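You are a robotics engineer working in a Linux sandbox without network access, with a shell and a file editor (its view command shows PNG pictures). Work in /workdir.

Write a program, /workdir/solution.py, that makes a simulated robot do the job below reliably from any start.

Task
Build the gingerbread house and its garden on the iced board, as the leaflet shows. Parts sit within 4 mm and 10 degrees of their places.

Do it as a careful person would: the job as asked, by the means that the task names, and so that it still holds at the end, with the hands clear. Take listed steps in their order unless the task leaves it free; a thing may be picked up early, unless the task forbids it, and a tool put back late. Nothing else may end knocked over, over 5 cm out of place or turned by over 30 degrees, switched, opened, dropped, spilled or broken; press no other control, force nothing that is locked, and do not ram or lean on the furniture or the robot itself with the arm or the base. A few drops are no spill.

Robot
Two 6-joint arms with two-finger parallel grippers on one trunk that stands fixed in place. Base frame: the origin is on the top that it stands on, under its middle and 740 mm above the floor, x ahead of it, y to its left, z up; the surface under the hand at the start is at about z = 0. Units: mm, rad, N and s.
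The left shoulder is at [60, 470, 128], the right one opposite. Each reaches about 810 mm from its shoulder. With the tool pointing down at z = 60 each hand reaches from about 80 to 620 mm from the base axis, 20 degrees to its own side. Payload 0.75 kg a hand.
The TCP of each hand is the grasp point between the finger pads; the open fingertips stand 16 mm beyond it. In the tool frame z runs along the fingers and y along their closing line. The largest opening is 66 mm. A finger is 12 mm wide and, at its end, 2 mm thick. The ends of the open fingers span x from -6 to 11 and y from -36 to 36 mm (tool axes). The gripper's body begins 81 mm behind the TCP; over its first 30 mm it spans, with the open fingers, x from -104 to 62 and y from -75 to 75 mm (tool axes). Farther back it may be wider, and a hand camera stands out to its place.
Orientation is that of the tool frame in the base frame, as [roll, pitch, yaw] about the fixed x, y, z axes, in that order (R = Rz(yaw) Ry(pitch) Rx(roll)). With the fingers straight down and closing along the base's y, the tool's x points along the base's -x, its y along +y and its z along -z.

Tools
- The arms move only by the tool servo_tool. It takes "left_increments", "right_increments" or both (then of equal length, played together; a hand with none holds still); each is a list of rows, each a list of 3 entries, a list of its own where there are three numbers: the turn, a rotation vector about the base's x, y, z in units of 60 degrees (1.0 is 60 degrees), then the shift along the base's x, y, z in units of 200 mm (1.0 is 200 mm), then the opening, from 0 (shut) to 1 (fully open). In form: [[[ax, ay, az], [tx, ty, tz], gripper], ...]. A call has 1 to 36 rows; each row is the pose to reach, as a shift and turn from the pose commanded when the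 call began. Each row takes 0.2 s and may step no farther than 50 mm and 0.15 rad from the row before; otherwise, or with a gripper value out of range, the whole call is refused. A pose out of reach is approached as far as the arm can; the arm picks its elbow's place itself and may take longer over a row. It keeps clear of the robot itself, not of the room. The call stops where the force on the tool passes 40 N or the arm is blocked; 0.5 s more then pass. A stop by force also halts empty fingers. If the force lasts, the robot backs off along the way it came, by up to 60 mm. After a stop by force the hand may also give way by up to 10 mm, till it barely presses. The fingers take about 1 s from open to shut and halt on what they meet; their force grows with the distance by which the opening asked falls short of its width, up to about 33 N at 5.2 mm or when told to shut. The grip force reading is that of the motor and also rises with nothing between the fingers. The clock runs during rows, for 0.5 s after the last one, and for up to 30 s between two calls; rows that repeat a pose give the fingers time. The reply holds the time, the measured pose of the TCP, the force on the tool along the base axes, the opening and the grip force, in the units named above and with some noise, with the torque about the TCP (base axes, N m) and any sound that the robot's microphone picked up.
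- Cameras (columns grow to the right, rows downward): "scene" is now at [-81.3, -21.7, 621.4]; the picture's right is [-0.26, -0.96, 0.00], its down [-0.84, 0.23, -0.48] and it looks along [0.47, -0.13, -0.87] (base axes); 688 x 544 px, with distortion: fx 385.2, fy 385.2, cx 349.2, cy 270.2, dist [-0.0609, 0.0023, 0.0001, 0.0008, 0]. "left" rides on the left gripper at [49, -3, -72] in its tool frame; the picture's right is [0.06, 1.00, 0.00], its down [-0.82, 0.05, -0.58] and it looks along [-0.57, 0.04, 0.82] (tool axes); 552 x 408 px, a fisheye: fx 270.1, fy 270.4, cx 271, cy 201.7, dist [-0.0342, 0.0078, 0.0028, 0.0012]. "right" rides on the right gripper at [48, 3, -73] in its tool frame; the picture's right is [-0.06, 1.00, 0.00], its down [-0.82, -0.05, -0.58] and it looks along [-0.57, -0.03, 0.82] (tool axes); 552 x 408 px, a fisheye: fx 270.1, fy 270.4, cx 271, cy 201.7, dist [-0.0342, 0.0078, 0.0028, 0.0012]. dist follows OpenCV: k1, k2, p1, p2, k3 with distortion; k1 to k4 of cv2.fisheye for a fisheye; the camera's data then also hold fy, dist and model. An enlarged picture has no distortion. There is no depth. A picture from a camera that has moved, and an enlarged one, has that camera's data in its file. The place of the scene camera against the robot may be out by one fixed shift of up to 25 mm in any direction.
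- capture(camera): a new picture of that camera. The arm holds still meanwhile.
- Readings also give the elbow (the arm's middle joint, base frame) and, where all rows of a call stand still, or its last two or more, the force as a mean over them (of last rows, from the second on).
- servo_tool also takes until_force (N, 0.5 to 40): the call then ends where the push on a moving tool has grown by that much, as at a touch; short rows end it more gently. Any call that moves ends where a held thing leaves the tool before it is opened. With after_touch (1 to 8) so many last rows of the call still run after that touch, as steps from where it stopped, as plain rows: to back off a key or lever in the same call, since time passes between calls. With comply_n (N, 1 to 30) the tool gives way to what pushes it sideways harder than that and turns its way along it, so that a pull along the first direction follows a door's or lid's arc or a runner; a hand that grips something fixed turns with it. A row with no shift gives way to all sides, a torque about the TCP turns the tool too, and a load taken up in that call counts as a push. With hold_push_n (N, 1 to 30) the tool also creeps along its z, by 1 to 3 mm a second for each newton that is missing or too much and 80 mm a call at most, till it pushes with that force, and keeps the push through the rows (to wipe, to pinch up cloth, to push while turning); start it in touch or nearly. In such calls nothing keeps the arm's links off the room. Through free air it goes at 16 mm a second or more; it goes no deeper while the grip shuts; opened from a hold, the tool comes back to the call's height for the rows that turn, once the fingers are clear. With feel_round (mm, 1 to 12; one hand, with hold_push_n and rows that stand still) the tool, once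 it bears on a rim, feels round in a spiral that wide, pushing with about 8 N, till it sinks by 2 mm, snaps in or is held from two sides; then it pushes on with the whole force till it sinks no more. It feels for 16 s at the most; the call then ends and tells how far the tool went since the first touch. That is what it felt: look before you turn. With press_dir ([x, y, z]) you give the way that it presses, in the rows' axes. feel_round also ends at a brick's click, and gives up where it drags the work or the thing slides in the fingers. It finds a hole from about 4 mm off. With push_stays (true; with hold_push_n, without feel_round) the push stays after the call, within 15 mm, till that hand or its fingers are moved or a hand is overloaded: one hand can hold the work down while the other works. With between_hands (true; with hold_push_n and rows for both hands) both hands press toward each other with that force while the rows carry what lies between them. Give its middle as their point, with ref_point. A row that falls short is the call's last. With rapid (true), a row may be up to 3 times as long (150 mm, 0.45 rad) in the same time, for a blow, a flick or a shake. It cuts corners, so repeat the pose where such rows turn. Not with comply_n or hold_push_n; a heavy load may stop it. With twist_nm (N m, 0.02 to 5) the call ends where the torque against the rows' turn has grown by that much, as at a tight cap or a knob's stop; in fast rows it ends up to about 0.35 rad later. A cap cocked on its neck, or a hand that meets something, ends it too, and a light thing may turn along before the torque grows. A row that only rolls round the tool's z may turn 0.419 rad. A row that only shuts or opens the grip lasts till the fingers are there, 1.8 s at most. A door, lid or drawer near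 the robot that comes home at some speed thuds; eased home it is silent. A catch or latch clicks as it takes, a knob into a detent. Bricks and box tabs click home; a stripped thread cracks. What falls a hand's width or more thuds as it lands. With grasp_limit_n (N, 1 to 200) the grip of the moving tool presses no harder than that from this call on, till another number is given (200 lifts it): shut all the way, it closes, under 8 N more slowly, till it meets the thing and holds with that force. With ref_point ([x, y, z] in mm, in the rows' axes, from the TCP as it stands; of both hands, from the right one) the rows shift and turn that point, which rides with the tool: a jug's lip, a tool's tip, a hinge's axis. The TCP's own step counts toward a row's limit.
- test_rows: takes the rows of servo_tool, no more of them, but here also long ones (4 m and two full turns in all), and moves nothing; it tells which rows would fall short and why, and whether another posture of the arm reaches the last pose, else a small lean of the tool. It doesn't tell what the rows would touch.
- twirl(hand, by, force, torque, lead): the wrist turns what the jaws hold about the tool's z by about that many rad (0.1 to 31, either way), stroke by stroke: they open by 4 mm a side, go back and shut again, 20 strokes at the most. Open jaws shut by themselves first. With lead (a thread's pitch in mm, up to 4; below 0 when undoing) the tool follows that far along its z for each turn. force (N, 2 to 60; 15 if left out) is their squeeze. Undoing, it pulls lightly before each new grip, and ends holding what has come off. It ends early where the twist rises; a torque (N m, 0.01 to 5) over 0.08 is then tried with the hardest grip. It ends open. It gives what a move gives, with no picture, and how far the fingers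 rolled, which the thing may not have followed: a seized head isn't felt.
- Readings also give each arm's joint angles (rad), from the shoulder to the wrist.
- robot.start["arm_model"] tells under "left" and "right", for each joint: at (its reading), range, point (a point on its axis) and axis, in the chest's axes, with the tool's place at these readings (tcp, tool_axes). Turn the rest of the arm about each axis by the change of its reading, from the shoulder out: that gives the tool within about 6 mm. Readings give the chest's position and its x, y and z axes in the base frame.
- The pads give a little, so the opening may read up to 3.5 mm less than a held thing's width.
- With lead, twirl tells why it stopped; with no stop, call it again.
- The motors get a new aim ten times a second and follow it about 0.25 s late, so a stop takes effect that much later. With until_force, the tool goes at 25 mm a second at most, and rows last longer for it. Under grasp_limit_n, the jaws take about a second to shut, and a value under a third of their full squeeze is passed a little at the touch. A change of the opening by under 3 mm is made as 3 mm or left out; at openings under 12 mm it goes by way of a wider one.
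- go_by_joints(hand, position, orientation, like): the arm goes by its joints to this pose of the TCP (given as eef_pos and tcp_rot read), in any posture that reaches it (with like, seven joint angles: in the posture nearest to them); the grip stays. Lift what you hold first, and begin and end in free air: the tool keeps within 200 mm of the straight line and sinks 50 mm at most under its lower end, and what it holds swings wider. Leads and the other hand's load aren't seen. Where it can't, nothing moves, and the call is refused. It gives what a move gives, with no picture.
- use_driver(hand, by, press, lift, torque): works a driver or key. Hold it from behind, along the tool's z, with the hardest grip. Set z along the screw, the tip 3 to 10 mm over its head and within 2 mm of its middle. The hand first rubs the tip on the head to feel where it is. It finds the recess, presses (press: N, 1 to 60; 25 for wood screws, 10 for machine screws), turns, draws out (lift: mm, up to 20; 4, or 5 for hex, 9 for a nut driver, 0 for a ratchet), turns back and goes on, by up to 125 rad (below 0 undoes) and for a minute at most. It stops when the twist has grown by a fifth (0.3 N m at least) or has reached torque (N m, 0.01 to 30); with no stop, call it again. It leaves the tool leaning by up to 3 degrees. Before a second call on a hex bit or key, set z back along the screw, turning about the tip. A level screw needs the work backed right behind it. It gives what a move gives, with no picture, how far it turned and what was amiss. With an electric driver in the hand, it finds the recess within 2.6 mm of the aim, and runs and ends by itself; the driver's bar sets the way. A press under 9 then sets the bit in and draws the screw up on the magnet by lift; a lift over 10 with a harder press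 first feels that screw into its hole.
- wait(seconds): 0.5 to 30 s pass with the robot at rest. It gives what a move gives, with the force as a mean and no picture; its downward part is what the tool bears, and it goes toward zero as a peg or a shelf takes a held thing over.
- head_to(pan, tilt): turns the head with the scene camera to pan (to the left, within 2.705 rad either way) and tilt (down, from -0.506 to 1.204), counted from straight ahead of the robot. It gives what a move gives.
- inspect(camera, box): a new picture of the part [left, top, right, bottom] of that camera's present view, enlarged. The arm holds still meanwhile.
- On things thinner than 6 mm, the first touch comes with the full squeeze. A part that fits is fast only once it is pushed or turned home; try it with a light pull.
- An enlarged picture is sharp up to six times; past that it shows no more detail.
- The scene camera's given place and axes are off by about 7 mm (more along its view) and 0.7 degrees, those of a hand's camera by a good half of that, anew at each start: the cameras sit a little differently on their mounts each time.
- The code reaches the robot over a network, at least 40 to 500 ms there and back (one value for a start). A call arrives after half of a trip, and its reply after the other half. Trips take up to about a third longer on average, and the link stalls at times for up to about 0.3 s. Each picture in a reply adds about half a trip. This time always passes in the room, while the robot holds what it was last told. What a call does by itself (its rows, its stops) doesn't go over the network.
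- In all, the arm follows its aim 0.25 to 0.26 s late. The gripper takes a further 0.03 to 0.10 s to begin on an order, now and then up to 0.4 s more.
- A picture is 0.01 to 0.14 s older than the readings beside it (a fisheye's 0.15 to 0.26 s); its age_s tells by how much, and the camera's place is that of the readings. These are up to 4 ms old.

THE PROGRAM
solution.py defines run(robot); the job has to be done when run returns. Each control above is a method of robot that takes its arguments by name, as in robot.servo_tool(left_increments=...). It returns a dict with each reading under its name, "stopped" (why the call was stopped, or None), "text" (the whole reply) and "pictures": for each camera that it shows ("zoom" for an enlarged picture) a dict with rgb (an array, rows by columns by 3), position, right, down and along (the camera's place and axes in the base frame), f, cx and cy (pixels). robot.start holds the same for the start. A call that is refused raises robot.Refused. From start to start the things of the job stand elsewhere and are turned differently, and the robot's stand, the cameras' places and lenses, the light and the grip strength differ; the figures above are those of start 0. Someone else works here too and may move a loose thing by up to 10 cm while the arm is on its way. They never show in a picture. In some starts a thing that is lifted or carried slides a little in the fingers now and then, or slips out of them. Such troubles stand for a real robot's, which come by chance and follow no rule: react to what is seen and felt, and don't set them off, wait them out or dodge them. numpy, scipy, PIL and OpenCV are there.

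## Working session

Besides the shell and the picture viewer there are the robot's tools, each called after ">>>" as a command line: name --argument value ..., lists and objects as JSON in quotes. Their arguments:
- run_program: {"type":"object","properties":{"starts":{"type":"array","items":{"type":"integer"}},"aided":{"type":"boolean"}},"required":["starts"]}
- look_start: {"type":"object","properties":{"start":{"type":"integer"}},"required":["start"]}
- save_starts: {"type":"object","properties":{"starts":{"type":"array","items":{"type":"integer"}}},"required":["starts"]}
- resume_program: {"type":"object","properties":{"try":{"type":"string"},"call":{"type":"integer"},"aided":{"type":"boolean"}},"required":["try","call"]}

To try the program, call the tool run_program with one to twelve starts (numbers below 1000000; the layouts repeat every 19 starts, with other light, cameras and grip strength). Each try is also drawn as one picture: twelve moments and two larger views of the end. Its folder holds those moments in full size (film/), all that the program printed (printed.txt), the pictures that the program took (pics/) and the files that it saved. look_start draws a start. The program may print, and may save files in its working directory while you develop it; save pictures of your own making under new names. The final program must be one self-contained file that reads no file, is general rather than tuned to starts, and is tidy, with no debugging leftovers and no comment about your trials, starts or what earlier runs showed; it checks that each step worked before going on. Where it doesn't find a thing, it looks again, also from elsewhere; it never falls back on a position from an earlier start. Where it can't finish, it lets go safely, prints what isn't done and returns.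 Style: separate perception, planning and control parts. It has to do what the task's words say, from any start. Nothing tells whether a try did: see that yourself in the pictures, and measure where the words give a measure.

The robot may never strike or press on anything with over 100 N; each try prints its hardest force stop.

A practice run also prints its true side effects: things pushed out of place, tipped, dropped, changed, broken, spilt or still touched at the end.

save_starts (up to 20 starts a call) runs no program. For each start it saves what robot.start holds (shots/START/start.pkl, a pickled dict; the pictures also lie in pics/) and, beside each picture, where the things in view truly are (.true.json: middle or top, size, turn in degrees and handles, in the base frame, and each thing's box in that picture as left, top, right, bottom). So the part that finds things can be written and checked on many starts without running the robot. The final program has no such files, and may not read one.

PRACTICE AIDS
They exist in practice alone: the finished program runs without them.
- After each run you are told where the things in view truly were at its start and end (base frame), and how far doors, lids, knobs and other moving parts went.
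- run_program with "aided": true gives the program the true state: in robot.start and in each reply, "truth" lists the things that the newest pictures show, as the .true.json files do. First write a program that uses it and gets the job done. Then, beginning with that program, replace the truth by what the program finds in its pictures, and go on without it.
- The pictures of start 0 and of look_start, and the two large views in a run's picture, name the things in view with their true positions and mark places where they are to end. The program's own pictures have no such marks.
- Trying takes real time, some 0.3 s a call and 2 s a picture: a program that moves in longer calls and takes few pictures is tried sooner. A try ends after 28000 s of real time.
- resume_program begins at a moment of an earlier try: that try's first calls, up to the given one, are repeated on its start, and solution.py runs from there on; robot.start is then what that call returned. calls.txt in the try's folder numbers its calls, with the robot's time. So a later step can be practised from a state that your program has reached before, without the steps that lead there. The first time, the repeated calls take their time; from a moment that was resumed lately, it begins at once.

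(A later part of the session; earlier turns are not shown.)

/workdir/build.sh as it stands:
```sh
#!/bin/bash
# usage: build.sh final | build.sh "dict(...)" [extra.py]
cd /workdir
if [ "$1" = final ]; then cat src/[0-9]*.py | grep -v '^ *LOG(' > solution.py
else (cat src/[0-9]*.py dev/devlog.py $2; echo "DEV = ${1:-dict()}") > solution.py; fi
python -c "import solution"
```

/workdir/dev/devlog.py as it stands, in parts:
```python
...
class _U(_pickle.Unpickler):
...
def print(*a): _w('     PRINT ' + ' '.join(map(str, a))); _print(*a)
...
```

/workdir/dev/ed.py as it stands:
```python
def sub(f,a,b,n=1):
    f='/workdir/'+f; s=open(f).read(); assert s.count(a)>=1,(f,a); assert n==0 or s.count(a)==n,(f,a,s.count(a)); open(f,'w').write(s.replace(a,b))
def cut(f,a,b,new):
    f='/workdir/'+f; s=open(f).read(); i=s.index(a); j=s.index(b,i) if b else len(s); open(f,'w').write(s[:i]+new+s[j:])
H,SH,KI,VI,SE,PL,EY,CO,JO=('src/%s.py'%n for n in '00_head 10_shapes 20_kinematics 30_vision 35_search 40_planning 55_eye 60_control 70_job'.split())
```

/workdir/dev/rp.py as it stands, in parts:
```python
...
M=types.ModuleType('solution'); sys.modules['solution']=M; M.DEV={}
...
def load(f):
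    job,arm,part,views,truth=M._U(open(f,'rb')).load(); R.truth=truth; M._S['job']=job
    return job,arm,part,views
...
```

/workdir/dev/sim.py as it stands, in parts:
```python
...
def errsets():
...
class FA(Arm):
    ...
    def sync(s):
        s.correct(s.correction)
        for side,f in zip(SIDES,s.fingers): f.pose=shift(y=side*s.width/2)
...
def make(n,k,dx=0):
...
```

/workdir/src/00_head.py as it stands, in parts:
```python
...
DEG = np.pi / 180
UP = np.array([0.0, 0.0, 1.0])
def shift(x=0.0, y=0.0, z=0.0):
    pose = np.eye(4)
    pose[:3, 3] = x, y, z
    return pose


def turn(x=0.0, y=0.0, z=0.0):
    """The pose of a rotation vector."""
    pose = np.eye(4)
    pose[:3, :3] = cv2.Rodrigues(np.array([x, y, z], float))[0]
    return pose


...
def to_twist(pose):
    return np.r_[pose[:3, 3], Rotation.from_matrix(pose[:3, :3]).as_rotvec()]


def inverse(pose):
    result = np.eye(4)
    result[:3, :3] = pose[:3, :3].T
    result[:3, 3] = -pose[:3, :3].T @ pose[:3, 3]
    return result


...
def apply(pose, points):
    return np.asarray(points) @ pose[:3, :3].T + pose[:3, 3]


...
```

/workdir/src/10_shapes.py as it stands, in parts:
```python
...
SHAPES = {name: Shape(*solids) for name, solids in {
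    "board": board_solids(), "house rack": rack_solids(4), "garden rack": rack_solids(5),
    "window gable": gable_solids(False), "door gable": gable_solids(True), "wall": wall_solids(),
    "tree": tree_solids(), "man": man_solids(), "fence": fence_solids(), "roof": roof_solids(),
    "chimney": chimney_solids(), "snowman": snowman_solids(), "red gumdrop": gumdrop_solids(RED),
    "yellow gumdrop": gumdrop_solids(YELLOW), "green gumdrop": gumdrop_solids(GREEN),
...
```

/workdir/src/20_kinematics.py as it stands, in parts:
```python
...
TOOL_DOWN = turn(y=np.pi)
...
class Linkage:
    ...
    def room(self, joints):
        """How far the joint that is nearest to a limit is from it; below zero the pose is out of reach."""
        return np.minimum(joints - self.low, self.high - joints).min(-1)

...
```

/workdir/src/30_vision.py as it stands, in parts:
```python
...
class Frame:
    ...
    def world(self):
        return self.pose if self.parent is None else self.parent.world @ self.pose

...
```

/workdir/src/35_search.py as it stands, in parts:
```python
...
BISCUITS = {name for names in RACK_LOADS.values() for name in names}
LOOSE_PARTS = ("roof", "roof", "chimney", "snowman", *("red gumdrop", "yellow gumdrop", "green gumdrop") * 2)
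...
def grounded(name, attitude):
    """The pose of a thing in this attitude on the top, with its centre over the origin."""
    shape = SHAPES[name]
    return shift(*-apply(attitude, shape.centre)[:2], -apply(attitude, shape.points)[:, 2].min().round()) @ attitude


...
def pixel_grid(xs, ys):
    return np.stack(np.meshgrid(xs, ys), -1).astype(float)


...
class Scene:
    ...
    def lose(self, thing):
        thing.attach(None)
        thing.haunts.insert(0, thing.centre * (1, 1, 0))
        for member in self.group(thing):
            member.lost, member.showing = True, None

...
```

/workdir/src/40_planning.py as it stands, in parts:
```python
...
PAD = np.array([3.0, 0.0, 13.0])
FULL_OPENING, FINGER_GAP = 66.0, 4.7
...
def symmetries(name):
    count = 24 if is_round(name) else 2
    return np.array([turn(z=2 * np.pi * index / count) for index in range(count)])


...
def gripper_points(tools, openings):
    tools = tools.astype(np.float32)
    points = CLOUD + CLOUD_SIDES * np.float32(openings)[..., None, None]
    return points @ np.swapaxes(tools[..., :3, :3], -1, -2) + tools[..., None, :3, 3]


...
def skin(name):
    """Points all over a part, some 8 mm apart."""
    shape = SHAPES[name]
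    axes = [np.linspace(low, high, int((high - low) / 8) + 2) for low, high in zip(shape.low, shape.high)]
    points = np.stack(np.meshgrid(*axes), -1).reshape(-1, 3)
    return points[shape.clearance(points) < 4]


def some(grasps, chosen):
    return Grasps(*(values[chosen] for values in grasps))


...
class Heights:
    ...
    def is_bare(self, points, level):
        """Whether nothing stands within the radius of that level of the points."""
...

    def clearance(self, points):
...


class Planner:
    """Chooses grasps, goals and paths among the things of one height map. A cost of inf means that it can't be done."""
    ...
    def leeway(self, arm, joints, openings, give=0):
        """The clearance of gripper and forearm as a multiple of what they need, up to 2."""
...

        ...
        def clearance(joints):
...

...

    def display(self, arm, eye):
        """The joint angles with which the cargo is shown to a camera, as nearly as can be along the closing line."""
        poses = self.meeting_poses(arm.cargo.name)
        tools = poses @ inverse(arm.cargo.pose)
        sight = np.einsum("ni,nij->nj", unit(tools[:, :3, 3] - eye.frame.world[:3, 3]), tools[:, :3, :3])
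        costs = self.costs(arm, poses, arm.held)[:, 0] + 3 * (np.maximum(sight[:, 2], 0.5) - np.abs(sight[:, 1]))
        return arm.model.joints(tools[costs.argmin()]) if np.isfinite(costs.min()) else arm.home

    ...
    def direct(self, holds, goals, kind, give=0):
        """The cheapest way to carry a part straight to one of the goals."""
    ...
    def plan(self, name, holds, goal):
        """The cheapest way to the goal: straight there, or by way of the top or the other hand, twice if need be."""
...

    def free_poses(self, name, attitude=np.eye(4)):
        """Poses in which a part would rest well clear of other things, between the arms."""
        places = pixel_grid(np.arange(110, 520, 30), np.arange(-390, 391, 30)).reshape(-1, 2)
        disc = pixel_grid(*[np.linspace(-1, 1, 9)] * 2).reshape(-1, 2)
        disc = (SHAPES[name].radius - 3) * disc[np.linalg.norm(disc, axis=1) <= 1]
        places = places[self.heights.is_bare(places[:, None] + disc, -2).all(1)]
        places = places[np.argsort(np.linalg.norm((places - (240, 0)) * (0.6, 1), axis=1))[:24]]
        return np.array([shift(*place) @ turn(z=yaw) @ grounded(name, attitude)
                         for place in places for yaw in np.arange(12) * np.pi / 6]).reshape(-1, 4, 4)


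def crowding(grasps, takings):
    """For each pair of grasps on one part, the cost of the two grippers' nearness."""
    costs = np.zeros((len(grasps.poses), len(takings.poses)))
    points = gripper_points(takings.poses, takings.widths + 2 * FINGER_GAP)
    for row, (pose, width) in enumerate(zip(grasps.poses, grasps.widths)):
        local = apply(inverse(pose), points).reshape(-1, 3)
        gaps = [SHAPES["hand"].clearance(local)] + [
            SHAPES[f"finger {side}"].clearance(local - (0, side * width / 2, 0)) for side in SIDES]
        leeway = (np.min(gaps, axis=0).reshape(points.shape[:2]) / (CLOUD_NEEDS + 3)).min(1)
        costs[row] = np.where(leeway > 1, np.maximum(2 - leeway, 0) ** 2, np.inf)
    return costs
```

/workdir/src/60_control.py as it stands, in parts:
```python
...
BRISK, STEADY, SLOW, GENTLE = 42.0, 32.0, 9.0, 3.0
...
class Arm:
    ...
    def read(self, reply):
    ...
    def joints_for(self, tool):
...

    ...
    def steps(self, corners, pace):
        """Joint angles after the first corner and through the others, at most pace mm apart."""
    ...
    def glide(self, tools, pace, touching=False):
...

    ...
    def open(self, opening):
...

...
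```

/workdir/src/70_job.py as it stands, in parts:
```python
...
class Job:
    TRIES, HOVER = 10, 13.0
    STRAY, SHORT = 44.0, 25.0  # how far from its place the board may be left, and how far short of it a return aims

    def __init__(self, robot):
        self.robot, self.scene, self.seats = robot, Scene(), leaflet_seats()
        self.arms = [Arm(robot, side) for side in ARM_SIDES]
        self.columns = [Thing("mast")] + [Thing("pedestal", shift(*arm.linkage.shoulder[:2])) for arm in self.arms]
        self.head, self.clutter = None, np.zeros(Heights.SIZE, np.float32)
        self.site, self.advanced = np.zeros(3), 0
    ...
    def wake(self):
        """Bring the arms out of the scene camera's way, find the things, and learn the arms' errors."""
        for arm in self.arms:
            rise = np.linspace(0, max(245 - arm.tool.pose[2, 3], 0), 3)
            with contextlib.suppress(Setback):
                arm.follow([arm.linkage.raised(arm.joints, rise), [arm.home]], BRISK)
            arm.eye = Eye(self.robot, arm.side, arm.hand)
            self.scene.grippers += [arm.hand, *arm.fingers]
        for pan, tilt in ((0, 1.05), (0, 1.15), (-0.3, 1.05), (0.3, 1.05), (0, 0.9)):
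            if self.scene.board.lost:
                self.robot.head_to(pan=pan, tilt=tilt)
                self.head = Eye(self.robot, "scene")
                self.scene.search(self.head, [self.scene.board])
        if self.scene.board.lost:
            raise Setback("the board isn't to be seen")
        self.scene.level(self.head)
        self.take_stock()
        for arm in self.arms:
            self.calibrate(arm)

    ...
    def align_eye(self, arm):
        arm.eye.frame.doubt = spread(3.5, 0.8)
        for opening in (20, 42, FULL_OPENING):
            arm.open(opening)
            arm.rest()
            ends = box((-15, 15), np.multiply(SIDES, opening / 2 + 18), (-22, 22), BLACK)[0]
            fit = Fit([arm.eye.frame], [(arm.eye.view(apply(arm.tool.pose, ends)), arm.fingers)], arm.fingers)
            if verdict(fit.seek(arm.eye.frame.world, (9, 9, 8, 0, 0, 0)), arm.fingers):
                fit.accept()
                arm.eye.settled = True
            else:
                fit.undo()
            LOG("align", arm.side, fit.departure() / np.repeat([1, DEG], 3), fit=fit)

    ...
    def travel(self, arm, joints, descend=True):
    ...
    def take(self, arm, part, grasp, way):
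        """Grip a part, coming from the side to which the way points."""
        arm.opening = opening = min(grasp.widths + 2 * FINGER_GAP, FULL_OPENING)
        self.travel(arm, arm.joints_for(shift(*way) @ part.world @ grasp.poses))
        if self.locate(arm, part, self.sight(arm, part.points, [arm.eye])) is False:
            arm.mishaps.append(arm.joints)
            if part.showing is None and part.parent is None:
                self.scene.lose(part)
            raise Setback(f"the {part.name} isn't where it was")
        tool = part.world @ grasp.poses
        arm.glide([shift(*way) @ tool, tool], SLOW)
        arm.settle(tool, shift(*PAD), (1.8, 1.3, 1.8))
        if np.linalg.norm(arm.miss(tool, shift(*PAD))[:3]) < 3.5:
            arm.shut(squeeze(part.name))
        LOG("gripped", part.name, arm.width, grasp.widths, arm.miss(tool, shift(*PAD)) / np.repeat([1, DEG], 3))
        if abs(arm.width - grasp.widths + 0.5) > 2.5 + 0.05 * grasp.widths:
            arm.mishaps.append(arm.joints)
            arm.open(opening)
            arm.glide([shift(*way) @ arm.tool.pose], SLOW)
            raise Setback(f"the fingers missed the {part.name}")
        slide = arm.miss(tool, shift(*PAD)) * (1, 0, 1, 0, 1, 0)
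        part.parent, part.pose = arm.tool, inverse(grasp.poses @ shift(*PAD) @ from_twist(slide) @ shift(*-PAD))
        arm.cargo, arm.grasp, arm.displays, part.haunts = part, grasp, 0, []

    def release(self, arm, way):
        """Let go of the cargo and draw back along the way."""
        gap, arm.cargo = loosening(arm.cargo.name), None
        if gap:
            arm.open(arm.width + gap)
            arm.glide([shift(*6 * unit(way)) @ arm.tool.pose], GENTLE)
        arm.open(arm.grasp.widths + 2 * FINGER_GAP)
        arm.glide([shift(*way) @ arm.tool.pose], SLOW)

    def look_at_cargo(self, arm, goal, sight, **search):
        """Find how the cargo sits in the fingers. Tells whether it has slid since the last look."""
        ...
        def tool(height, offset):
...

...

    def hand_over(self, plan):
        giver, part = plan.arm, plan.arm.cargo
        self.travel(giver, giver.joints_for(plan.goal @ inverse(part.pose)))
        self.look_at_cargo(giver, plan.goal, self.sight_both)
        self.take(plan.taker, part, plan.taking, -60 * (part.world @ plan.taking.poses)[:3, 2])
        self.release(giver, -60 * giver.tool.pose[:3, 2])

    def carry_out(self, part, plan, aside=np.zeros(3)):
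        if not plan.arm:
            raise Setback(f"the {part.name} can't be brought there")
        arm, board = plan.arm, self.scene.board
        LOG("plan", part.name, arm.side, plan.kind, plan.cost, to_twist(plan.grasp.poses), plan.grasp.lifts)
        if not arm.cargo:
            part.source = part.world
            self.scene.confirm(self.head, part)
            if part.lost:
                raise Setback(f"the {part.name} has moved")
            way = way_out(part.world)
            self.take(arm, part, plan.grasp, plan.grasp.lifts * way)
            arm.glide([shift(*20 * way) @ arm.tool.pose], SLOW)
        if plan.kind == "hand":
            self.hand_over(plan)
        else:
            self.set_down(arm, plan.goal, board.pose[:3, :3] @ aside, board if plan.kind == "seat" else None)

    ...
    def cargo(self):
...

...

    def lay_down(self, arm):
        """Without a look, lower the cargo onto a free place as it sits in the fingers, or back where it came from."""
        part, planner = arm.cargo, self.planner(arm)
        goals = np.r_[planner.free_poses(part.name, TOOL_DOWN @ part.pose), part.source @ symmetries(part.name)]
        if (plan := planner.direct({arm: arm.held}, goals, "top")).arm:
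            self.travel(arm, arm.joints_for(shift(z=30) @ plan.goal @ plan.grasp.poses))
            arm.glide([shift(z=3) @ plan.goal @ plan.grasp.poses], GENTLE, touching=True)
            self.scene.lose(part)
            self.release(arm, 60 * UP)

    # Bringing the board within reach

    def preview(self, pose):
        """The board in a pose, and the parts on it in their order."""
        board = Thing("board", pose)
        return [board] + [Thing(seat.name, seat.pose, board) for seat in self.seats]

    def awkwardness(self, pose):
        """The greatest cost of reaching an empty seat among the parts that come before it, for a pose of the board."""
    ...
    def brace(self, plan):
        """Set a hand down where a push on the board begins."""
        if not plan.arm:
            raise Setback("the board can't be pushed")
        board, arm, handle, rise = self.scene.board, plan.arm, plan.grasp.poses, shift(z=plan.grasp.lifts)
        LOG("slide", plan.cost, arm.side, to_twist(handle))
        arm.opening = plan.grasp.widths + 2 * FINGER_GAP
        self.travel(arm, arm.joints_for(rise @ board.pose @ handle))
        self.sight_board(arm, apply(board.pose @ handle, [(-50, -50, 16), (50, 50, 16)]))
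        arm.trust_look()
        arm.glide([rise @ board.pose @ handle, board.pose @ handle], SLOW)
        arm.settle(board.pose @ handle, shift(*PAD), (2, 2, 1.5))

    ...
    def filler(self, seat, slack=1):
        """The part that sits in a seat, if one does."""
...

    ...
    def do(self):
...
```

```bash
cd /workdir; cp -r src src_bak11; python - <<'EOF'
exec(open('/workdir/dev/ed.py').read())
sub(PL,'''    def display(self, arm, eye):''','''    def standoff(self, arm, tool, opening):
        """The way from a pose of the tool, back along its fingers, to where nothing hangs over the gripper."""
        ways = -np.arange(60, 161, 20)[:, None] * tool[:3, 2]
        joints = arm.model.joints(np.array([shift(*way) @ tool for way in ways]))
        return ways[((self.leeway(arm, joints, opening) > 1.5) & (arm.linkage.room(joints) > 0.02)).argmax()]

    def display(self, arm, eye):''')
cut(PL,'''    def free_poses(self''','''

def crowding''','''    def free_poses(self, name, attitude=np.eye(4), snug=False):
        """Poses between the arms in which a part would rest clear of other things: with room to turn, or snugly."""
        places = pixel_grid(np.arange(110, 520, 30), np.arange(-390, 391, 30)).reshape(-1, 2)
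        places = places[np.argsort(np.linalg.norm((places - (240, 0)) * (0.6, 1), axis=1))]
        disc = pixel_grid(*[np.linspace(-1, 1, 9)] * 2).reshape(-1, 2)
        disc = (SHAPES[name].radius - 3) * disc[np.linalg.norm(disc, axis=1) <= 1]
        turns = [turn(z=yaw) @ grounded(name, attitude) for yaw in np.arange(12) * np.pi / 6]
        outlines = np.array([apply(pose, skin(name))[:, :2] if snug else disc for pose in turns])
        free = np.argwhere(self.heights.is_bare(places[:, None, None] + outlines, -2).all(-1))[:288]
        return np.array([shift(*places[place]) @ turns[yaw] for place, yaw in free]).reshape(-1, 4, 4)
''')
cut(JO,'''    def hand_over(self''','''    def carry_out(''','''    def hand_over(self, plan):
        giver, taker, part = plan.arm, plan.taker, plan.arm.cargo
        self.travel(giver, giver.joints_for(plan.goal @ inverse(part.pose)))
        self.look_at_cargo(giver, plan.goal, self.sight_both)
        way = self.planner(taker).standoff(taker, part.world @ plan.taking.poses, opening_for(plan.taking))
        self.take(taker, part, plan.taking, way)
        self.release(giver, self.planner(giver).standoff(giver, giver.tool.pose, opening_for(giver.grasp)))

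''')
sub(PL,'''def some(grasps, chosen):''','''def opening_for(grasps):
    """How far the fingers open round a part."""
    return np.minimum(grasps.widths + 2 * FINGER_GAP, FULL_OPENING)


def some(grasps, chosen):''')
sub(JO,'''        arm.opening = opening = min(grasp.widths + 2 * FINGER_GAP, FULL_OPENING)
''','''        arm.opening = opening_for(grasp)
''')
sub(JO,'''            arm.open(opening)
            arm.glide([shift(*way) @ arm.tool.pose], SLOW)''','''            arm.open(opening_for(grasp))
            arm.glide([shift(*way) @ arm.tool.pose], SLOW)''')
sub(JO,'''        arm.open(arm.grasp.widths + 2 * FINGER_GAP)''','''        arm.open(opening_for(arm.grasp))''')
sub(JO,'''        arm.opening = plan.grasp.widths + 2 * FINGER_GAP''','''        arm.opening = opening_for(plan.grasp)''')
sub(JO,'TRIES, HOVER = 10, 13.0','TRIES, HOVER = 14, 13.0')
cut(JO,'''    def lay_down(self''','''    # Bringing the board''','''    def lay_down(self, arm, snug):
        """Without a look, lower the cargo onto a free place as it sits in the fingers, or back where it came from."""
        part, planner = arm.cargo, self.planner(arm)
        goals = np.r_[planner.free_poses(part.name, TOOL_DOWN @ part.pose, snug), part.source @ symmetries(part.name)]
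        if (plan := planner.direct({arm: arm.held}, goals, "top")).arm:
            self.travel(arm, arm.joints_for(shift(z=30) @ plan.goal @ plan.grasp.poses))
            arm.glide([shift(z=3) @ plan.goal @ plan.grasp.poses], GENTLE, touching=True)
            self.scene.lose(part)
            self.release(arm, 60 * UP)

''')
sub(JO,'''        for arm in self.arms:
            if arm.cargo:
                with contextlib.suppress(Setback):
                    self.lay_down(arm)
''','''        for arm, snug in itertools.product(self.arms, (False, True, True)):
            if arm.cargo:
                with contextlib.suppress(Setback):
                    self.lay_down(arm, snug)
''')
EOF
grep -n "2 \* FINGER_GAP" src/*.py; grep -n "def grounded" -A8 src/*.py; sed -n 1,200p dev/sim2.py | head -150
```

```text
src/40_planning.py:147:             if (SHAPES[name].clearance(gripper_points(pose, width + 2 * FINGER_GAP)) > 0.5 * CLOUD_NEEDS).all()]
src/40_planning.py:191:        return {sides: Grasps(self.way @ shift(*place) @ poses, (opening - 2 * FINGER_GAP) * same, 30 * same, 0 * same)
src/40_planning.py:206:    return np.minimum(grasps.widths + 2 * FINGER_GAP, FULL_OPENING)
src/40_planning.py:327:            leeway = self.leeway(arm, joints[chosen], grasps.widths[chosen[1]] + 2 * FINGER_GAP, give)
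src/40_planning.py:434:    points = gripper_points(takings.poses, takings.widths + 2 * FINGER_GAP)
src/35_search.py:64:def grounded(name, attitude):
src/35_search.py-65-    """The pose of a thing in this attitude on the top, with its centre over the origin."""
src/35_search.py-66-    shape = SHAPES[name]
src/35_search.py-67-    return shift(*-apply(attitude, shape.centre)[:2], -apply(attitude, shape.points)[:, 2].min().round()) @ attitude
src/35_search.py-68-
src/35_search.py-69-
src/35_search.py-70-def attitudes(name, fallen):
src/35_search.py-71-    """The way up in which a thing stands or, some 30 degrees apart, all the ways up in which it may have fallen."""
src/35_search.py-72-    return [turn(x=tilt) @ turn(z=spin) for tilt in np.arange(7 if fallen else 1) * np.pi / 6
"""Kinematic run on made-up layouts: sim2.py layout:errset:boardx:boardyaw:dy:seed ..."""
import sim
from sim import *
import multiprocessing as mp
def variant(n,k,bx,yaw,dy,seed):
    job=make(n,k); rng=np.random.default_rng(seed); sc=job.scene; b=sc.board
    b.pose=shift(bx or b.pose[0,3],b.pose[1,3])@turn(z=yaw*DEG if yaw!=999 else yaw_of(b.pose))
    for t in sc.known:
        if t.parent is None: t.pose=shift(y=dy)@t.pose
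    job.clutter=np.roll(job.clutter,int(dy/Heights.CELL),1)
    for t in sc.things:
        if t.lost and t.name in LOOSE_PARTS: t.lost=False; t.pose=shift(60,470)
    loose=[t for t in sc.known if t.name in LOOSE_PARTS]
    fixed=[t for t in sc.known if t not in loose]; done=[]
    for t in loose:
        H=Heights(job.clutter,job.columns+fixed+done)
        def ok(): return H.is_bare(np.r_[t.points,t.centre[None]],-1).all() and H.is_bare(t.points[:,None]+np.array([(8,0,0),(-8,0,0),(0,8,0),(0,-8,0)]),-1).all()
        if seed or not ok():
            for i in range(3000):
                left=t.name in('roof','chimney')
                x=rng.uniform(60,600); y=b.pose[1,3]+(rng.uniform(-60,450) if left else rng.uniform(-400,120))
                t.pose=shift(x,y)@turn(z=rng.uniform(0,6.28))
                if ok() and min(np.hypot(x-60,y-470),np.hypot(x-60,y+470))>165 and np.hypot(x,y)>135 and np.hypot(x,y)<680: break
        done.append(t)
    return job
def one(spec):
    n,k,bx,yaw,dy,seed,*mv=map(int,spec.split(':')); job=variant(n,k,bx,yaw,dy,seed); out=[]; t0=time.time(); cnt=[0]
    ab=lambda l:''.join(w[0] for w in l.split())
    def log(tag,*a,**kw):
        if tag=='plan' and (a[3]>3.5 or a[2]=='seat' and a[3]>1.8): out.append('%s:%s%s%.1f'%(ab(a[0]),a[1][0].upper(),a[2][0] if a[2]!='seat' else '',a[3]))
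        if tag=='placed':
            cnt[0]+=1
            if mv and cnt[0]==mv[0]: job.scene.board.pose=shift(*mv[1:])@job.scene.board.pose; out.append('MOVED')
        if tag=='slide': out.append('slide(%.1f %s)'%a[:2])
    M.LOG=log; M.print=lambda s: out.append('['+ab(s.split(':')[0])+' '+s.split(':')[1][-12:]+']')
    if os.environ.get('NOPUSH'): job.advance=lambda:0
    x0=job.scene.board.pose[0,3]; job.do(); miss=[s for s in job.seats if not job.filler(s)]
    o=[x for i,x in enumerate(out) if i==0 or x!=out[i-1]]
    rest=' '.join('%s(%d,%d)'%(t.name[:3],*t.centre[:2]) for t in job.scene.known if miss and t.name==miss[0].name)
    print(spec,'x%.0f>%.0f'%(x0,job.scene.board.pose[0,3]),'%.0fs'%(time.time()-t0),' '.join(o),'MISSING %d %s'%(len(miss),rest) if miss else '',flush=True)
if __name__=='__main__':
    errsets()
    with mp.Pool(2) as p: p.map(one,sys.argv[1:],1)
```

```bash
cd /workdir; cat dev/sim.py | head -90
```

```text
"""Kinematic run of Job on the surveyed layouts: python sim.py [-v] [dx=..] layout[:errset] ..."""
from rp import *
import time
def errsets():
    f='/tmp/errs.pkl'
    if not os.path.exists(f):
        out=[]
        for d in sorted(glob.glob('/workdir/runs/0[12]*/state')):
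            s=sorted(glob.glob(d+'/*.pkl'))
            try: job=M._U(open(s[0],'rb')).load()
            except Exception as e: continue
            e=[a.model.errors for a in job.arms]
            if len(e[0])==18 and not any(np.abs(e[0]-o[0])[:6].max()<0.01 for o in out): out.append(e)
        pickle.dump(out,open(f,'wb'))
    return pickle.load(open(f,'rb'))
class FA(Arm):
    def read(s,reply): s.joints=s.home.copy(); s.width=66.; s.correct(np.eye(4))
    def anchor(s): pass
    command=property(lambda s:s.joints-s.friction.lag(s.joints,np.zeros(6)))
    def rest(s): pass
    def sync(s):
        s.correct(s.correction)
        for side,f in zip(SIDES,s.fingers): f.pose=shift(y=side*s.width/2)
    def follow(s,legs,pace,touching=False):
        s.joints=np.array(legs[-1][-1]); s.width=s.opening or s.width; s.sync()
    def open(s,o): s.width=s.opening=min(o,66); s.sync()
    def shut(s,f): s.width=s.opening-2*FINGER_GAP-.5 if s.opening<66 else 57; s.opening=0; s.sync()
M.Arm=FA
def _drive(orders,**k):
    assert len({len(c) for c in orders.values()})==1
    for a,c in orders.items(): a.rows(c); a.joints=c[-1]+a.friction.lag(c[-1],np.zeros(6)); a.sync()
M.drive=_drive
class FJ(Job):
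    def take_stock(s):
        for arm in sorted(s.arms,key=s.check_cargo)*3:
            if np.abs(arm.joints-arm.home).max()>.05:
                try: s.travel(arm,arm.home)
                except Setback: pass
    def sight(s,*a): return []
    def sight_board(s,*a): return []
    def locate(s,*a,**k): return True
    def wake(s): pass
class Sc(Scene):
    def confirm(s,*a,**k): pass
    def search(s,*a,**k): pass
class RB: start={}
def make(n,k,dx=0):
    things,cl=pickle.load(open(f'/tmp/scene{n}.pkl','rb')); cl=cl.astype(np.float32)
    job=FJ(RB); job.scene=Sc()
    for nm,T in things:
        t=next(t for t in job.scene.things if t.name==nm and t.lost); t.lost=False
        if t.parent is None: t.pose=T
    job.scene.board.pose=shift(dx)@job.scene.board.pose
    class N:
        def clutter(s,p): return cl.copy()
    job.clutter=Heights.of_clutter(N(),job.columns)
    E=errsets()
    for i,a in enumerate(job.arms):
        job.scene.grippers+=[a.hand,*a.fingers]
        a.eye=types.SimpleNamespace(frame=Frame(shift(49,0,-72)@turn(y=-.61)@turn(z=np.pi/2),parent=a.hand))
        if k: a.model.errors=E[(k-1)%len(E)][i].copy(); a.model.errors[12:14]=0
        a.sync(); a.tool.doubt=np.eye(6)
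    job.head=types.SimpleNamespace(frame=Frame(shift(-78,-20,621)))
    return job
if __name__=='__main__':
    dx=0
    for spec in sys.argv[1:]:
        if spec.startswith('dx='): dx=float(spec[3:]); continue
        n,_,k=spec.partition(':'); job=make(int(n),int(k or 0),dx); out=[]; t0=time.time()
        ab=lambda l:''.join(w[0] for w in l.split())
        def log(tag,*a,**kw):
            if tag=='plan' and (a[2]!='seat' or a[3]>1.8): out.append('%s:%s%s%.1f'%(ab(a[0]),a[1][0].upper(),a[2][0] if a[2]!='seat' else '',a[3]))
            if tag=='slide': out.append('slide(%.1f %s)'%a[:2])
        M.LOG=log; M.print=lambda s: out.append('['+ab(s.split(':')[0])+' '+s.split(':')[1][-12:]+']')
        job.do(); miss=[s for s in job.seats if not job.filler(s)]
        o=[x for i,x in enumerate(out) if i==0 or x!=out[i-1]]
        print(spec,'x%.0f'%job.scene.board.pose[0,3],'%.0fs'%(time.time()-t0),' '.join(o),'MISSING %d'%len(miss) if miss else '',flush=True)
```

```bash
cd /workdir/dev; export OMP_NUM_THREADS=1 OPENBLAS_NUM_THREADS=1; cat > sim3.py <<'EOF'
"""Kinematic run with slides in the fingers: sim3.py layout:errset:seed ..."""
import sim
from sim import *
import multiprocessing as mp
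def one(spec):
    n,k,seed=map(int,spec.split(':')); job=make(n,k); rng=np.random.default_rng(seed); out=[]; t0=time.time()
    ab=lambda l:''.join(w[0] for w in l.split()); slid={}; worst=[99]
    def log(tag,*a,**kw):
        if tag=='plan' and a[2]!='seat': out.append('%s:%s%s%.1f'%(ab(a[0]),a[1][0].upper(),a[2][0],a[3]))
    M.LOG=log; M.print=lambda s: None if 'slid in' in s else out.append('['+ab(s.split(':')[0])+' '+s.split(':')[1][-12:]+']')
    def locate(arm,part,views,**kw):
        if part is arm.cargo and part.name in BISCUITS and slid.get((part,arm),0)<2 and rng.random()<(0.6 if 'gable' in part.name or part.name=='wall' else .3):
            slid[part,arm]=slid.get((part,arm),0)+1
            down=-part.world[:3,2]@arm.tool.pose[:3,:3]
            s=down*rng.uniform(3,10 if 'gable' in part.name else 5)*(1,0,1)+(rng.uniform(-4,4),0,0)
            part.pose=shift(*s)@shift(*PAD)@turn(y=rng.uniform(-7,7)*DEG)@shift(*-PAD)@part.pose
        return True
    job.locate=locate
    def follow(s,legs,pace,touching=False):
        other=[a for a in job.arms if a is not s][0]; path=[s.joints]
        if np.abs(other.joints-other.home).max()>.05:
            for leg in legs: path+=s.steps([path[-1],*leg],8)
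            pts=gripper_points(np.array([s.model.tool(j) for j in path]),s.opening or s.width).reshape(-1,3)
            gap=min(b.shape.clearance(apply(inverse(b.world),pts)).min() for b in [other.hand,*other.fingers])
            worst[0]=min(worst[0],gap)
            if gap<4: out.append('GAP%.0f'%gap)
        if min(s.linkage.room(np.array(l)).min() for l in legs)<-1e-6: out.append('LIMIT')
        s.joints=np.array(legs[-1][-1]); s.width=s.opening or s.width; s.sync()
    FA.follow=follow
    job.do(); miss=[s for s in job.seats if not job.filler(s)]
    o=[x for i,x in enumerate(out)]
    print(spec,'%.0fs'%(time.time()-t0),'gap %.0f'%worst[0],' '.join(o),'MISSING %d'%len(miss) if miss else '','HELD' if job.cargo() else '',flush=True)
if __name__=='__main__':
    errsets()
    with mp.Pool(2) as p: p.map(one,sys.argv[1:],1)
EOF
nproc; timeout 560 python sim3.py 17:1:1 17:2:2 17:3:3 0:4:4 1:5:5 2:6:6 3:7:7 4:8:8 5:9:9 6:10:10 7:11:11 8:12:12 9:13:13 10:14:14 11:15:15 12:16:16 13:1:17 14:2:18 15:3:19 16:4:20 18:5:21 2>&1 | cut -c1-400
```

```text
1
17:2:2 33s gap 10 dg:Lh4.6 r:Lt2.3 t:Rh3.2  
17:1:1 39s gap 9 wg:Lh3.1 w:Lh4.3 dg:Lh4.1 r:Lt2.2 t:Rh3.2  
17:3:3 29s gap 11 r:Lt2.2 t:Rh3.2  
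0:4:4 26s gap 15 wg:Lh4.0 LIMIT LIMIT  
1:5:5 34s gap 5 w:Lh5.7 w:Lh4.1 t:Rh3.2 m:Rh5.5 m:Lh5.2  
3:7:7 41s gap 7 w:Lh6.2 w:Rh5.5 r:Lt2.2 [c s to be seen] [c s to be seen] [c s to be seen] [c s to be seen] [c s to be seen] [c s to be seen] [c s to be seen] [c s to be seen] [c s to be seen] [c s to be seen] [c s to be seen] [c s to be seen] [c s to be seen] [c s to be seen] MISSING 13 
2:6:6 82s gap 96 s:Rt0.0 yg:Rt0.0 rg:Rt0.0  
4:8:8 36s gap 8 wg:Lh3.1 r:Lt2.4 t:Rh3.2  
5:9:9 30s gap 11 t:Rh3.2  
6:10:10 28s gap 11 t:Rh3.2  
7:11:11 31s gap 11 t:Rh3.5 m:Rh3.3  
8:12:12 41s gap 1 wg:Lh3.2 w:Lh5.0 GAP1 r:Lt2.4 t:Rh3.3 m:Rh5.5 m:Lh5.2  
10:14:14 32s gap 11 dg:Lh4.0 t:Rh3.2  
9:13:13 91s gap 11 s:Rt0.0 rg:Lt0.0 yg:Rt0.0 w:Lh3.3 t:Rh3.2  
11:15:15 27s gap 9 t:Rh3.2  
12:16:16 26s gap 11 t:Rh3.2  
13:1:17 30s gap 7 t:Rh3.2 m:Rh3.4  
15:3:19 30s gap 14 t:Rh3.2  
14:2:18 46s gap 4 w:Lh4.6 r:Lt2.2 [rrg s to be seen] [rrg s to be seen] [rrg s to be seen] [rrg s to be seen] [rrg s to be seen] [rrg s to be seen] [rrg s to be seen] [rrg s to be seen] [rrg s to be seen] [rrg s to be seen] [rrg s to be seen] [rrg s to be seen] [rrg s to be seen] [rrg s to be seen] MISSING 7 
16:4:20 26s gap 14 t:Rh3.2  
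18:5:21 33s gap 12 dg:Lh4.1 LIMIT LIMIT r:Lt2.4 [c s to be seen] [c s to be seen] [c s to be seen] [c s to be seen] [c s to be seen] [c s to be seen] [c s to be seen] [c s to be seen] [c s to be seen] [c s to be seen] [c s to be seen] [c s to be seen] [c s to be seen] [c s to be seen] MISSING 13 
```

```bash
cd /workdir/dev; export OMP_NUM_THREADS=1 OPENBLAS_NUM_THREADS=1; sed -i "s/if min(s.linkage.room(np.array(l)).min() for l in legs)<-1e-6: out.append('LIMIT')/if (r:=min(s.linkage.room(np.array(l)).min() for l in legs))<-1e-6: out.append('LIMIT%.2f %s %s %s'%(r,s.side,np.round(legs[-1][-1],2),[f.name for f in traceback.extract_stack()[-5:-1]]))/; s/if gap<4: out.append('GAP%.0f'%gap)/if gap<4: out.append('GAP%.0f %s %s'%(gap,s.side,[f.name for f in traceback.extract_stack()[-5:-1]]))/; s/^import multiprocessing as mp/import multiprocessing as mp, traceback/" sim3.py; timeout 560 python sim3.py 0:4:4 8:12:12 18:5:21 2>&1 | sed 's/\[c s to be seen\]//g' | cut -c1-700
```

```text
0:4:4 32s gap 15 wg:Lh4.0 LIMIT-0.02 right [ 1.4  0.   1.8 -1.2  0.8 -2.6] ['carry_out', 'hand_over', 'take', 'travel'] LIMIT-0.02 right [ 1.2  0.1  1.7 -1.3  0.7 -2.6] ['carry_out', 'hand_over', 'take', 'glide']  
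8:12:12 47s gap 1 wg:Lh3.2 w:Lh5.0 GAP1 left ['carry_out', 'hand_over', 'release', 'glide'] r:Lt2.4 t:Rh3.3 m:Rh5.5 m:Lh5.2  
18:5:21 40s gap 12 dg:Lh4.1 LIMIT-0.03 right [ 1.4 -0.   1.8 -1.2  0.8 -2.6] ['carry_out', 'hand_over', 'take', 'travel'] LIMIT-0.03 right [ 1.3  0.1  1.8 -1.3  0.7 -2.6] ['carry_out', 'hand_over', 'take', 'glide'] r:Lt2.4               MISSING 13 
```

```bash
cd /workdir; python - <<'EOF'
exec(open('/workdir/dev/ed.py').read())
sub(PL,"ways = -np.arange(60, 161, 20)[:, None] * tool[:3, 2]","ways = -np.outer((60, 80, 100, 120, 140, 45, 30), tool[:3, 2])")
sub(PL,"(self.leeway(arm, joints, opening) > 1.5) & (arm.linkage.room(joints) > 0.02)","(self.leeway(arm, joints, opening) > 1) & (arm.linkage.room(joints) > 0)")
sub(PL,"""grasps.widths[chosen[1]] + 2 * FINGER_GAP, give)""","""opening_for(grasps)[chosen[1]], give)""")
sub(PL,"""gripper_points(takings.poses, takings.widths + 2 * FINGER_GAP)""","""gripper_points(takings.poses, opening_for(takings))""")
EOF
cd dev; export OMP_NUM_THREADS=1 OPENBLAS_NUM_THREADS=1; python - <<'EOF'
s=open('sim3.py').read()
s=s.replace("    FA.follow=follow\n","""    FA.follow=follow
    if not hasattr(Planner,'so'): Planner.so=Planner.standoff
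    def so(s,*a):
        w=Planner.so(s,*a); out.append('%.0f'%np.linalg.norm(w)); return w
    Planner.standoff=so
    for t in job.scene.things:
        if t.lost and t.name in LOOSE_PARTS: t.lost=False; t.pose=shift(180,330 if t.name=='chimney' else -330)
""")
open('sim3.py','w').write(s)
EOF
timeout 560 python sim3.py 0:4:4 8:12:12 18:5:21 17:1:1 1:5:5 5:9:9 7:11:11 13:1:17 2>&1 | sed 's/\[c s to be seen\]//g' | cut -c1-500
cat > t169c.py <<'EOF'
from rp import *
job=M._U(open(f'/workdir/runs/044_start169/state/203.pkl','rb')).load()
part=job.cargo()[0]; arm=[a for a in job.arms if a.cargo][0]; planner=job.planner(arm)
for snug in (False,True):
    goals=planner.free_poses(part.name, TOOL_DOWN @ part.pose, snug)
    p=planner.direct({arm: arm.held}, goals, "top"); print(len(goals),p.cost, None if p.goal is None else to_twist(p.goal@p.grasp.poses))
EOF
python t169c.py
```

```text
0:4:4 37s gap 15 wg:Lh4.0 45 60  
8:12:12 52s gap 1 wg:Lh3.2 60 60 w:Lh5.0 60 80 GAP1 left ['carry_out', 'hand_over', 'release', 'glide'] r:Lt2.4 t:Rh3.3 60 60 m:Rh5.5 80 60 m:Lh5.2 60 80  
18:5:21 36s gap 11 dg:Lh4.1 60 LIMIT-0.03 right [ 1.4 -0.   1.8 -1.2  0.8 -2.6] ['carry_out', 'hand_over', 'take', 'travel'] LIMIT-0.03 right [ 1.3  0.1  1.8 -1.3  0.7 -2.6] ['carry_out', 'hand_over', 'take', 'glide'] 60 r:Lt2.4 t:Rh3.2 60 60  
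17:1:1 46s gap 9 wg:Lh3.1 60 60 w:Lh4.3 60 60 dg:Lh4.1 60 60 r:Lt2.2 t:Rh3.2 60 60  
1:5:5 41s gap 5 w:Lh5.7 60 60 w:Lh4.1 60 60 t:Rh3.2 60 60 m:Rh5.5 60 60 m:Lh5.2 60 80  
5:9:9 32s gap 11 t:Rh3.2 60 60  
7:11:11 34s gap 11 t:Rh3.5 60 60 m:Rh3.3 60 60  
13:1:17 34s gap 7 t:Rh3.2 60 60 m:Rh3.4 60 60  
12 inf None
288 1.1168475030873763 [ 222.2 -175.6  103.     3.    -0.8   -0. ]
```

```bash
cd /workdir; ./build.sh "dict()" && python -c "import ast;ast.parse(open('solution.py').read())"; python dev/chk.py '044_*' 2>&1 | tail -14 | cut -c1-220
```

```text
044_start169 window gable 99.0 | snowman 99.0 | right wall 99.0 | right tree 99.0 tilt 0
044_start170 chimney 1.8 | right red gumdrop 1.6 | left red gumdrop 1.6 | left fence 1.5 tilt 0
044_start172 left roof 2.1 | chimney 1.8 | left red gumdrop 1.6 | right tree 1.4 tilt 0
044_start174 right tree 2.6 | right roof 2.2 | left roof 2.1 | chimney 2.0 tilt 0
044_start175 right roof 1.9 | left tree 1.9 | left red gumdrop 1.8 | left fence 1.0 tilt 0
044_start176 chimney 2.0 | right wall 1.8 | right red gumdrop 1.6 | left roof 1.3 tilt 0
044_start177 man 1.9 | door gable 1.6 | right red gumdrop 1.3 | left red gumdrop 1.3 tilt 0
044_start178 left fence 2.6 | left roof 2.2 | left tree 1.8 | snowman 1.8 tilt 0
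044_start179 right tree 1.7 | right red gumdrop 1.6 | left red gumdrop 1.5 | door gable 1.3 tilt 0
044_start181 man 2.3 | right fence 2.3 | left fence 1.8 | left wall 1.7 tilt 0
044_start192 left roof 2.2 | chimney 1.9 | right roof 1.7 | left red gumdrop 1.6 tilt 0
044_start199 chimney 2.8 | left fence 2.1 | right roof 2.0 | snowman 1.7 tilt 0
```

>>> run_program --starts '[169]' --aided true

```text
start 169: the program ran to its end; ended at 1429 s after 672 calls; force stops 0; side effects: none; picture: runs/045_start169/film.png
truly, at the start (base frame, mm): iced cake board middle [366.0, -23.0, 11.0], turned -90.0 degrees; window gable middle [504.0, 224.0, 62.0], turned -92.0 degrees; door gable middle [462.0, 225.0, 62.0], turned -92.0 degrees; gingerbread wall middle [378.0, 228.0, 40.0], turned -92.0 degrees; gingerbread wall middle [420.0, 227.0, 40.0], turned -92.0 degrees; gingerbread roof middle [167.0, 203.0, 10.0], turned 119.0 degrees; gingerbread roof middle [213.0, 350.0, 10.0], turned 63.0 degrees; gingerbread chimney middle [412.0, 393.0, 20.0], turned -94.0 degrees; gingerbread tree middle [458.0, -249.0, 50.0], turned -83.0 degrees; gingerbread tree middle [499.0, -244.0, 50.0], turned -83.0 degrees; gingerbread man middle [416.0, -255.0, 44.0], turned -83.0 degrees; sugar snowman middle [201.0, -114.0, 24.0], turned 30.0 degrees; gingerbread fence middle [333.0, -266.0, 29.0], turned -83.0 degrees; gingerbread fence middle [374.0, -260.0, 29.0], turned -83.0 degrees; red gumdrop middle [59.0, -214.0, 9.0], turned 25.0 degrees; red gumdrop middle [358.0, -341.0, 9.0], turned 4.0 degrees
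truly, at the end (base frame, mm): iced cake board middle [366.0, -23.0, 11.0], turned -90.0 degrees; window gable middle [459.0, -24.0, 66.0], turned -90.0 degrees; door gable middle [373.0, -23.0, 66.0], turned -90.0 degrees; gingerbread wall middle [415.0, 21.0, 44.0], turned 180.0 degrees; gingerbread wall middle [415.0, -67.0, 44.0], turned 0.0 degrees; gingerbread roof middle [416.0, -63.0, 98.0], turned -90.0 degrees; gingerbread roof middle [417.0, 16.0, 98.0], turned 90.0 degrees; gingerbread chimney middle [417.0, -24.0, 135.0], turned 90.0 degrees; gingerbread tree middle [417.0, 77.0, 54.0], turned -90.0 degrees; gingerbread tree middle [415.0, -125.0, 54.0], turned -91.0 degrees; gingerbread man middle [324.0, 65.0, 48.0], turned 90.0 degrees; sugar snowman middle [323.0, -110.0, 38.0], turned -131.0 degrees; gingerbread fence middle [272.0, -109.0, 33.0], turned -90.0 degrees; gingerbread fence middle [272.0, 67.0, 33.0], turned 90.0 degrees; red gumdrop middle [339.0, 3.0, 23.0], turned -146.0 degrees; red gumdrop middle [340.0, -49.0, 23.0], turned 176.0 degrees
The house and its garden are built.
real 2064 s, robot calls 1897 s, cpu 171 s
```

```bash
cd /workdir; python dev/chk.py '045_*' | tail -1; grep -n "hand " runs/045_start169/log.txt | cut -c1-120; cp -r src src_bak12; ./build.sh final; awk 'length>120' solution.py | wc -l; grep -n "LOG\|DEV\|truth\|open(" solution.py | grep -v "arm.open\|def open"; python -m pyflakes solution.py 2>&1 | head; python - <<'EOF'
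import ast,re,collections
s=open('/workdir/solution.py').read(); t=ast.parse(s)
words=collections.Counter(re.findall(r'[A-Za-z_]\w*',s))
for n in ast.walk(t):
    if isinstance(n,(ast.FunctionDef,ast.ClassDef)) and words[n.name]<2: print('unused',n.name)
    if isinstance(n,ast.Name) and isinstance(n.ctx,ast.Store) and words[n.id]<2: print('unused',n.id)
    if isinstance(n,ast.Attribute) and isinstance(n.ctx,ast.Store) and words[n.attr]<2: print('unused attr',n.attr)
print(len(s.splitlines()))
EOF
sed -n 1,40p solution.py
```

```text
045_start169 right fence 2.1 | left fence 2.1 | chimney 2.1 | snowman 1.5 tilt 0
241: 952 c299 plan tree right hand 3.23 [20.1  0.  29.8 -0.  -2.6 -0. ] 65
0
python3.13: No module named pyflakes
unused run
2443
"""Build the gingerbread house and its garden on the iced board.

The file has five parts: geometry and shapes, perception, planning, control, and the job itself.
Lengths are in mm and angles in rad. A pose is a 4 x 4 matrix, and a twist is a shift followed by a turn.
"""
import contextlib
import functools
import itertools
from collections import namedtuple

import cv2
import numpy as np
from scipy.linalg import block_diag
from scipy.spatial import ConvexHull
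from scipy.spatial.transform import Rotation


# ======================================================================================================================
# Geometry
# ======================================================================================================================

DEG = np.pi / 180
UP = np.array([0.0, 0.0, 1.0])


def shift(x=0.0, y=0.0, z=0.0):
    pose = np.eye(4)
    pose[:3, 3] = x, y, z
    return pose


def turn(x=0.0, y=0.0, z=0.0):
    """The pose of a rotation vector."""
    pose = np.eye(4)
    pose[:3, :3] = cv2.Rodrigues(np.array([x, y, z], float))[0]
    return pose


def from_twist(twist):
    return shift(*twist[:3]) @ turn(*twist[3:])
```

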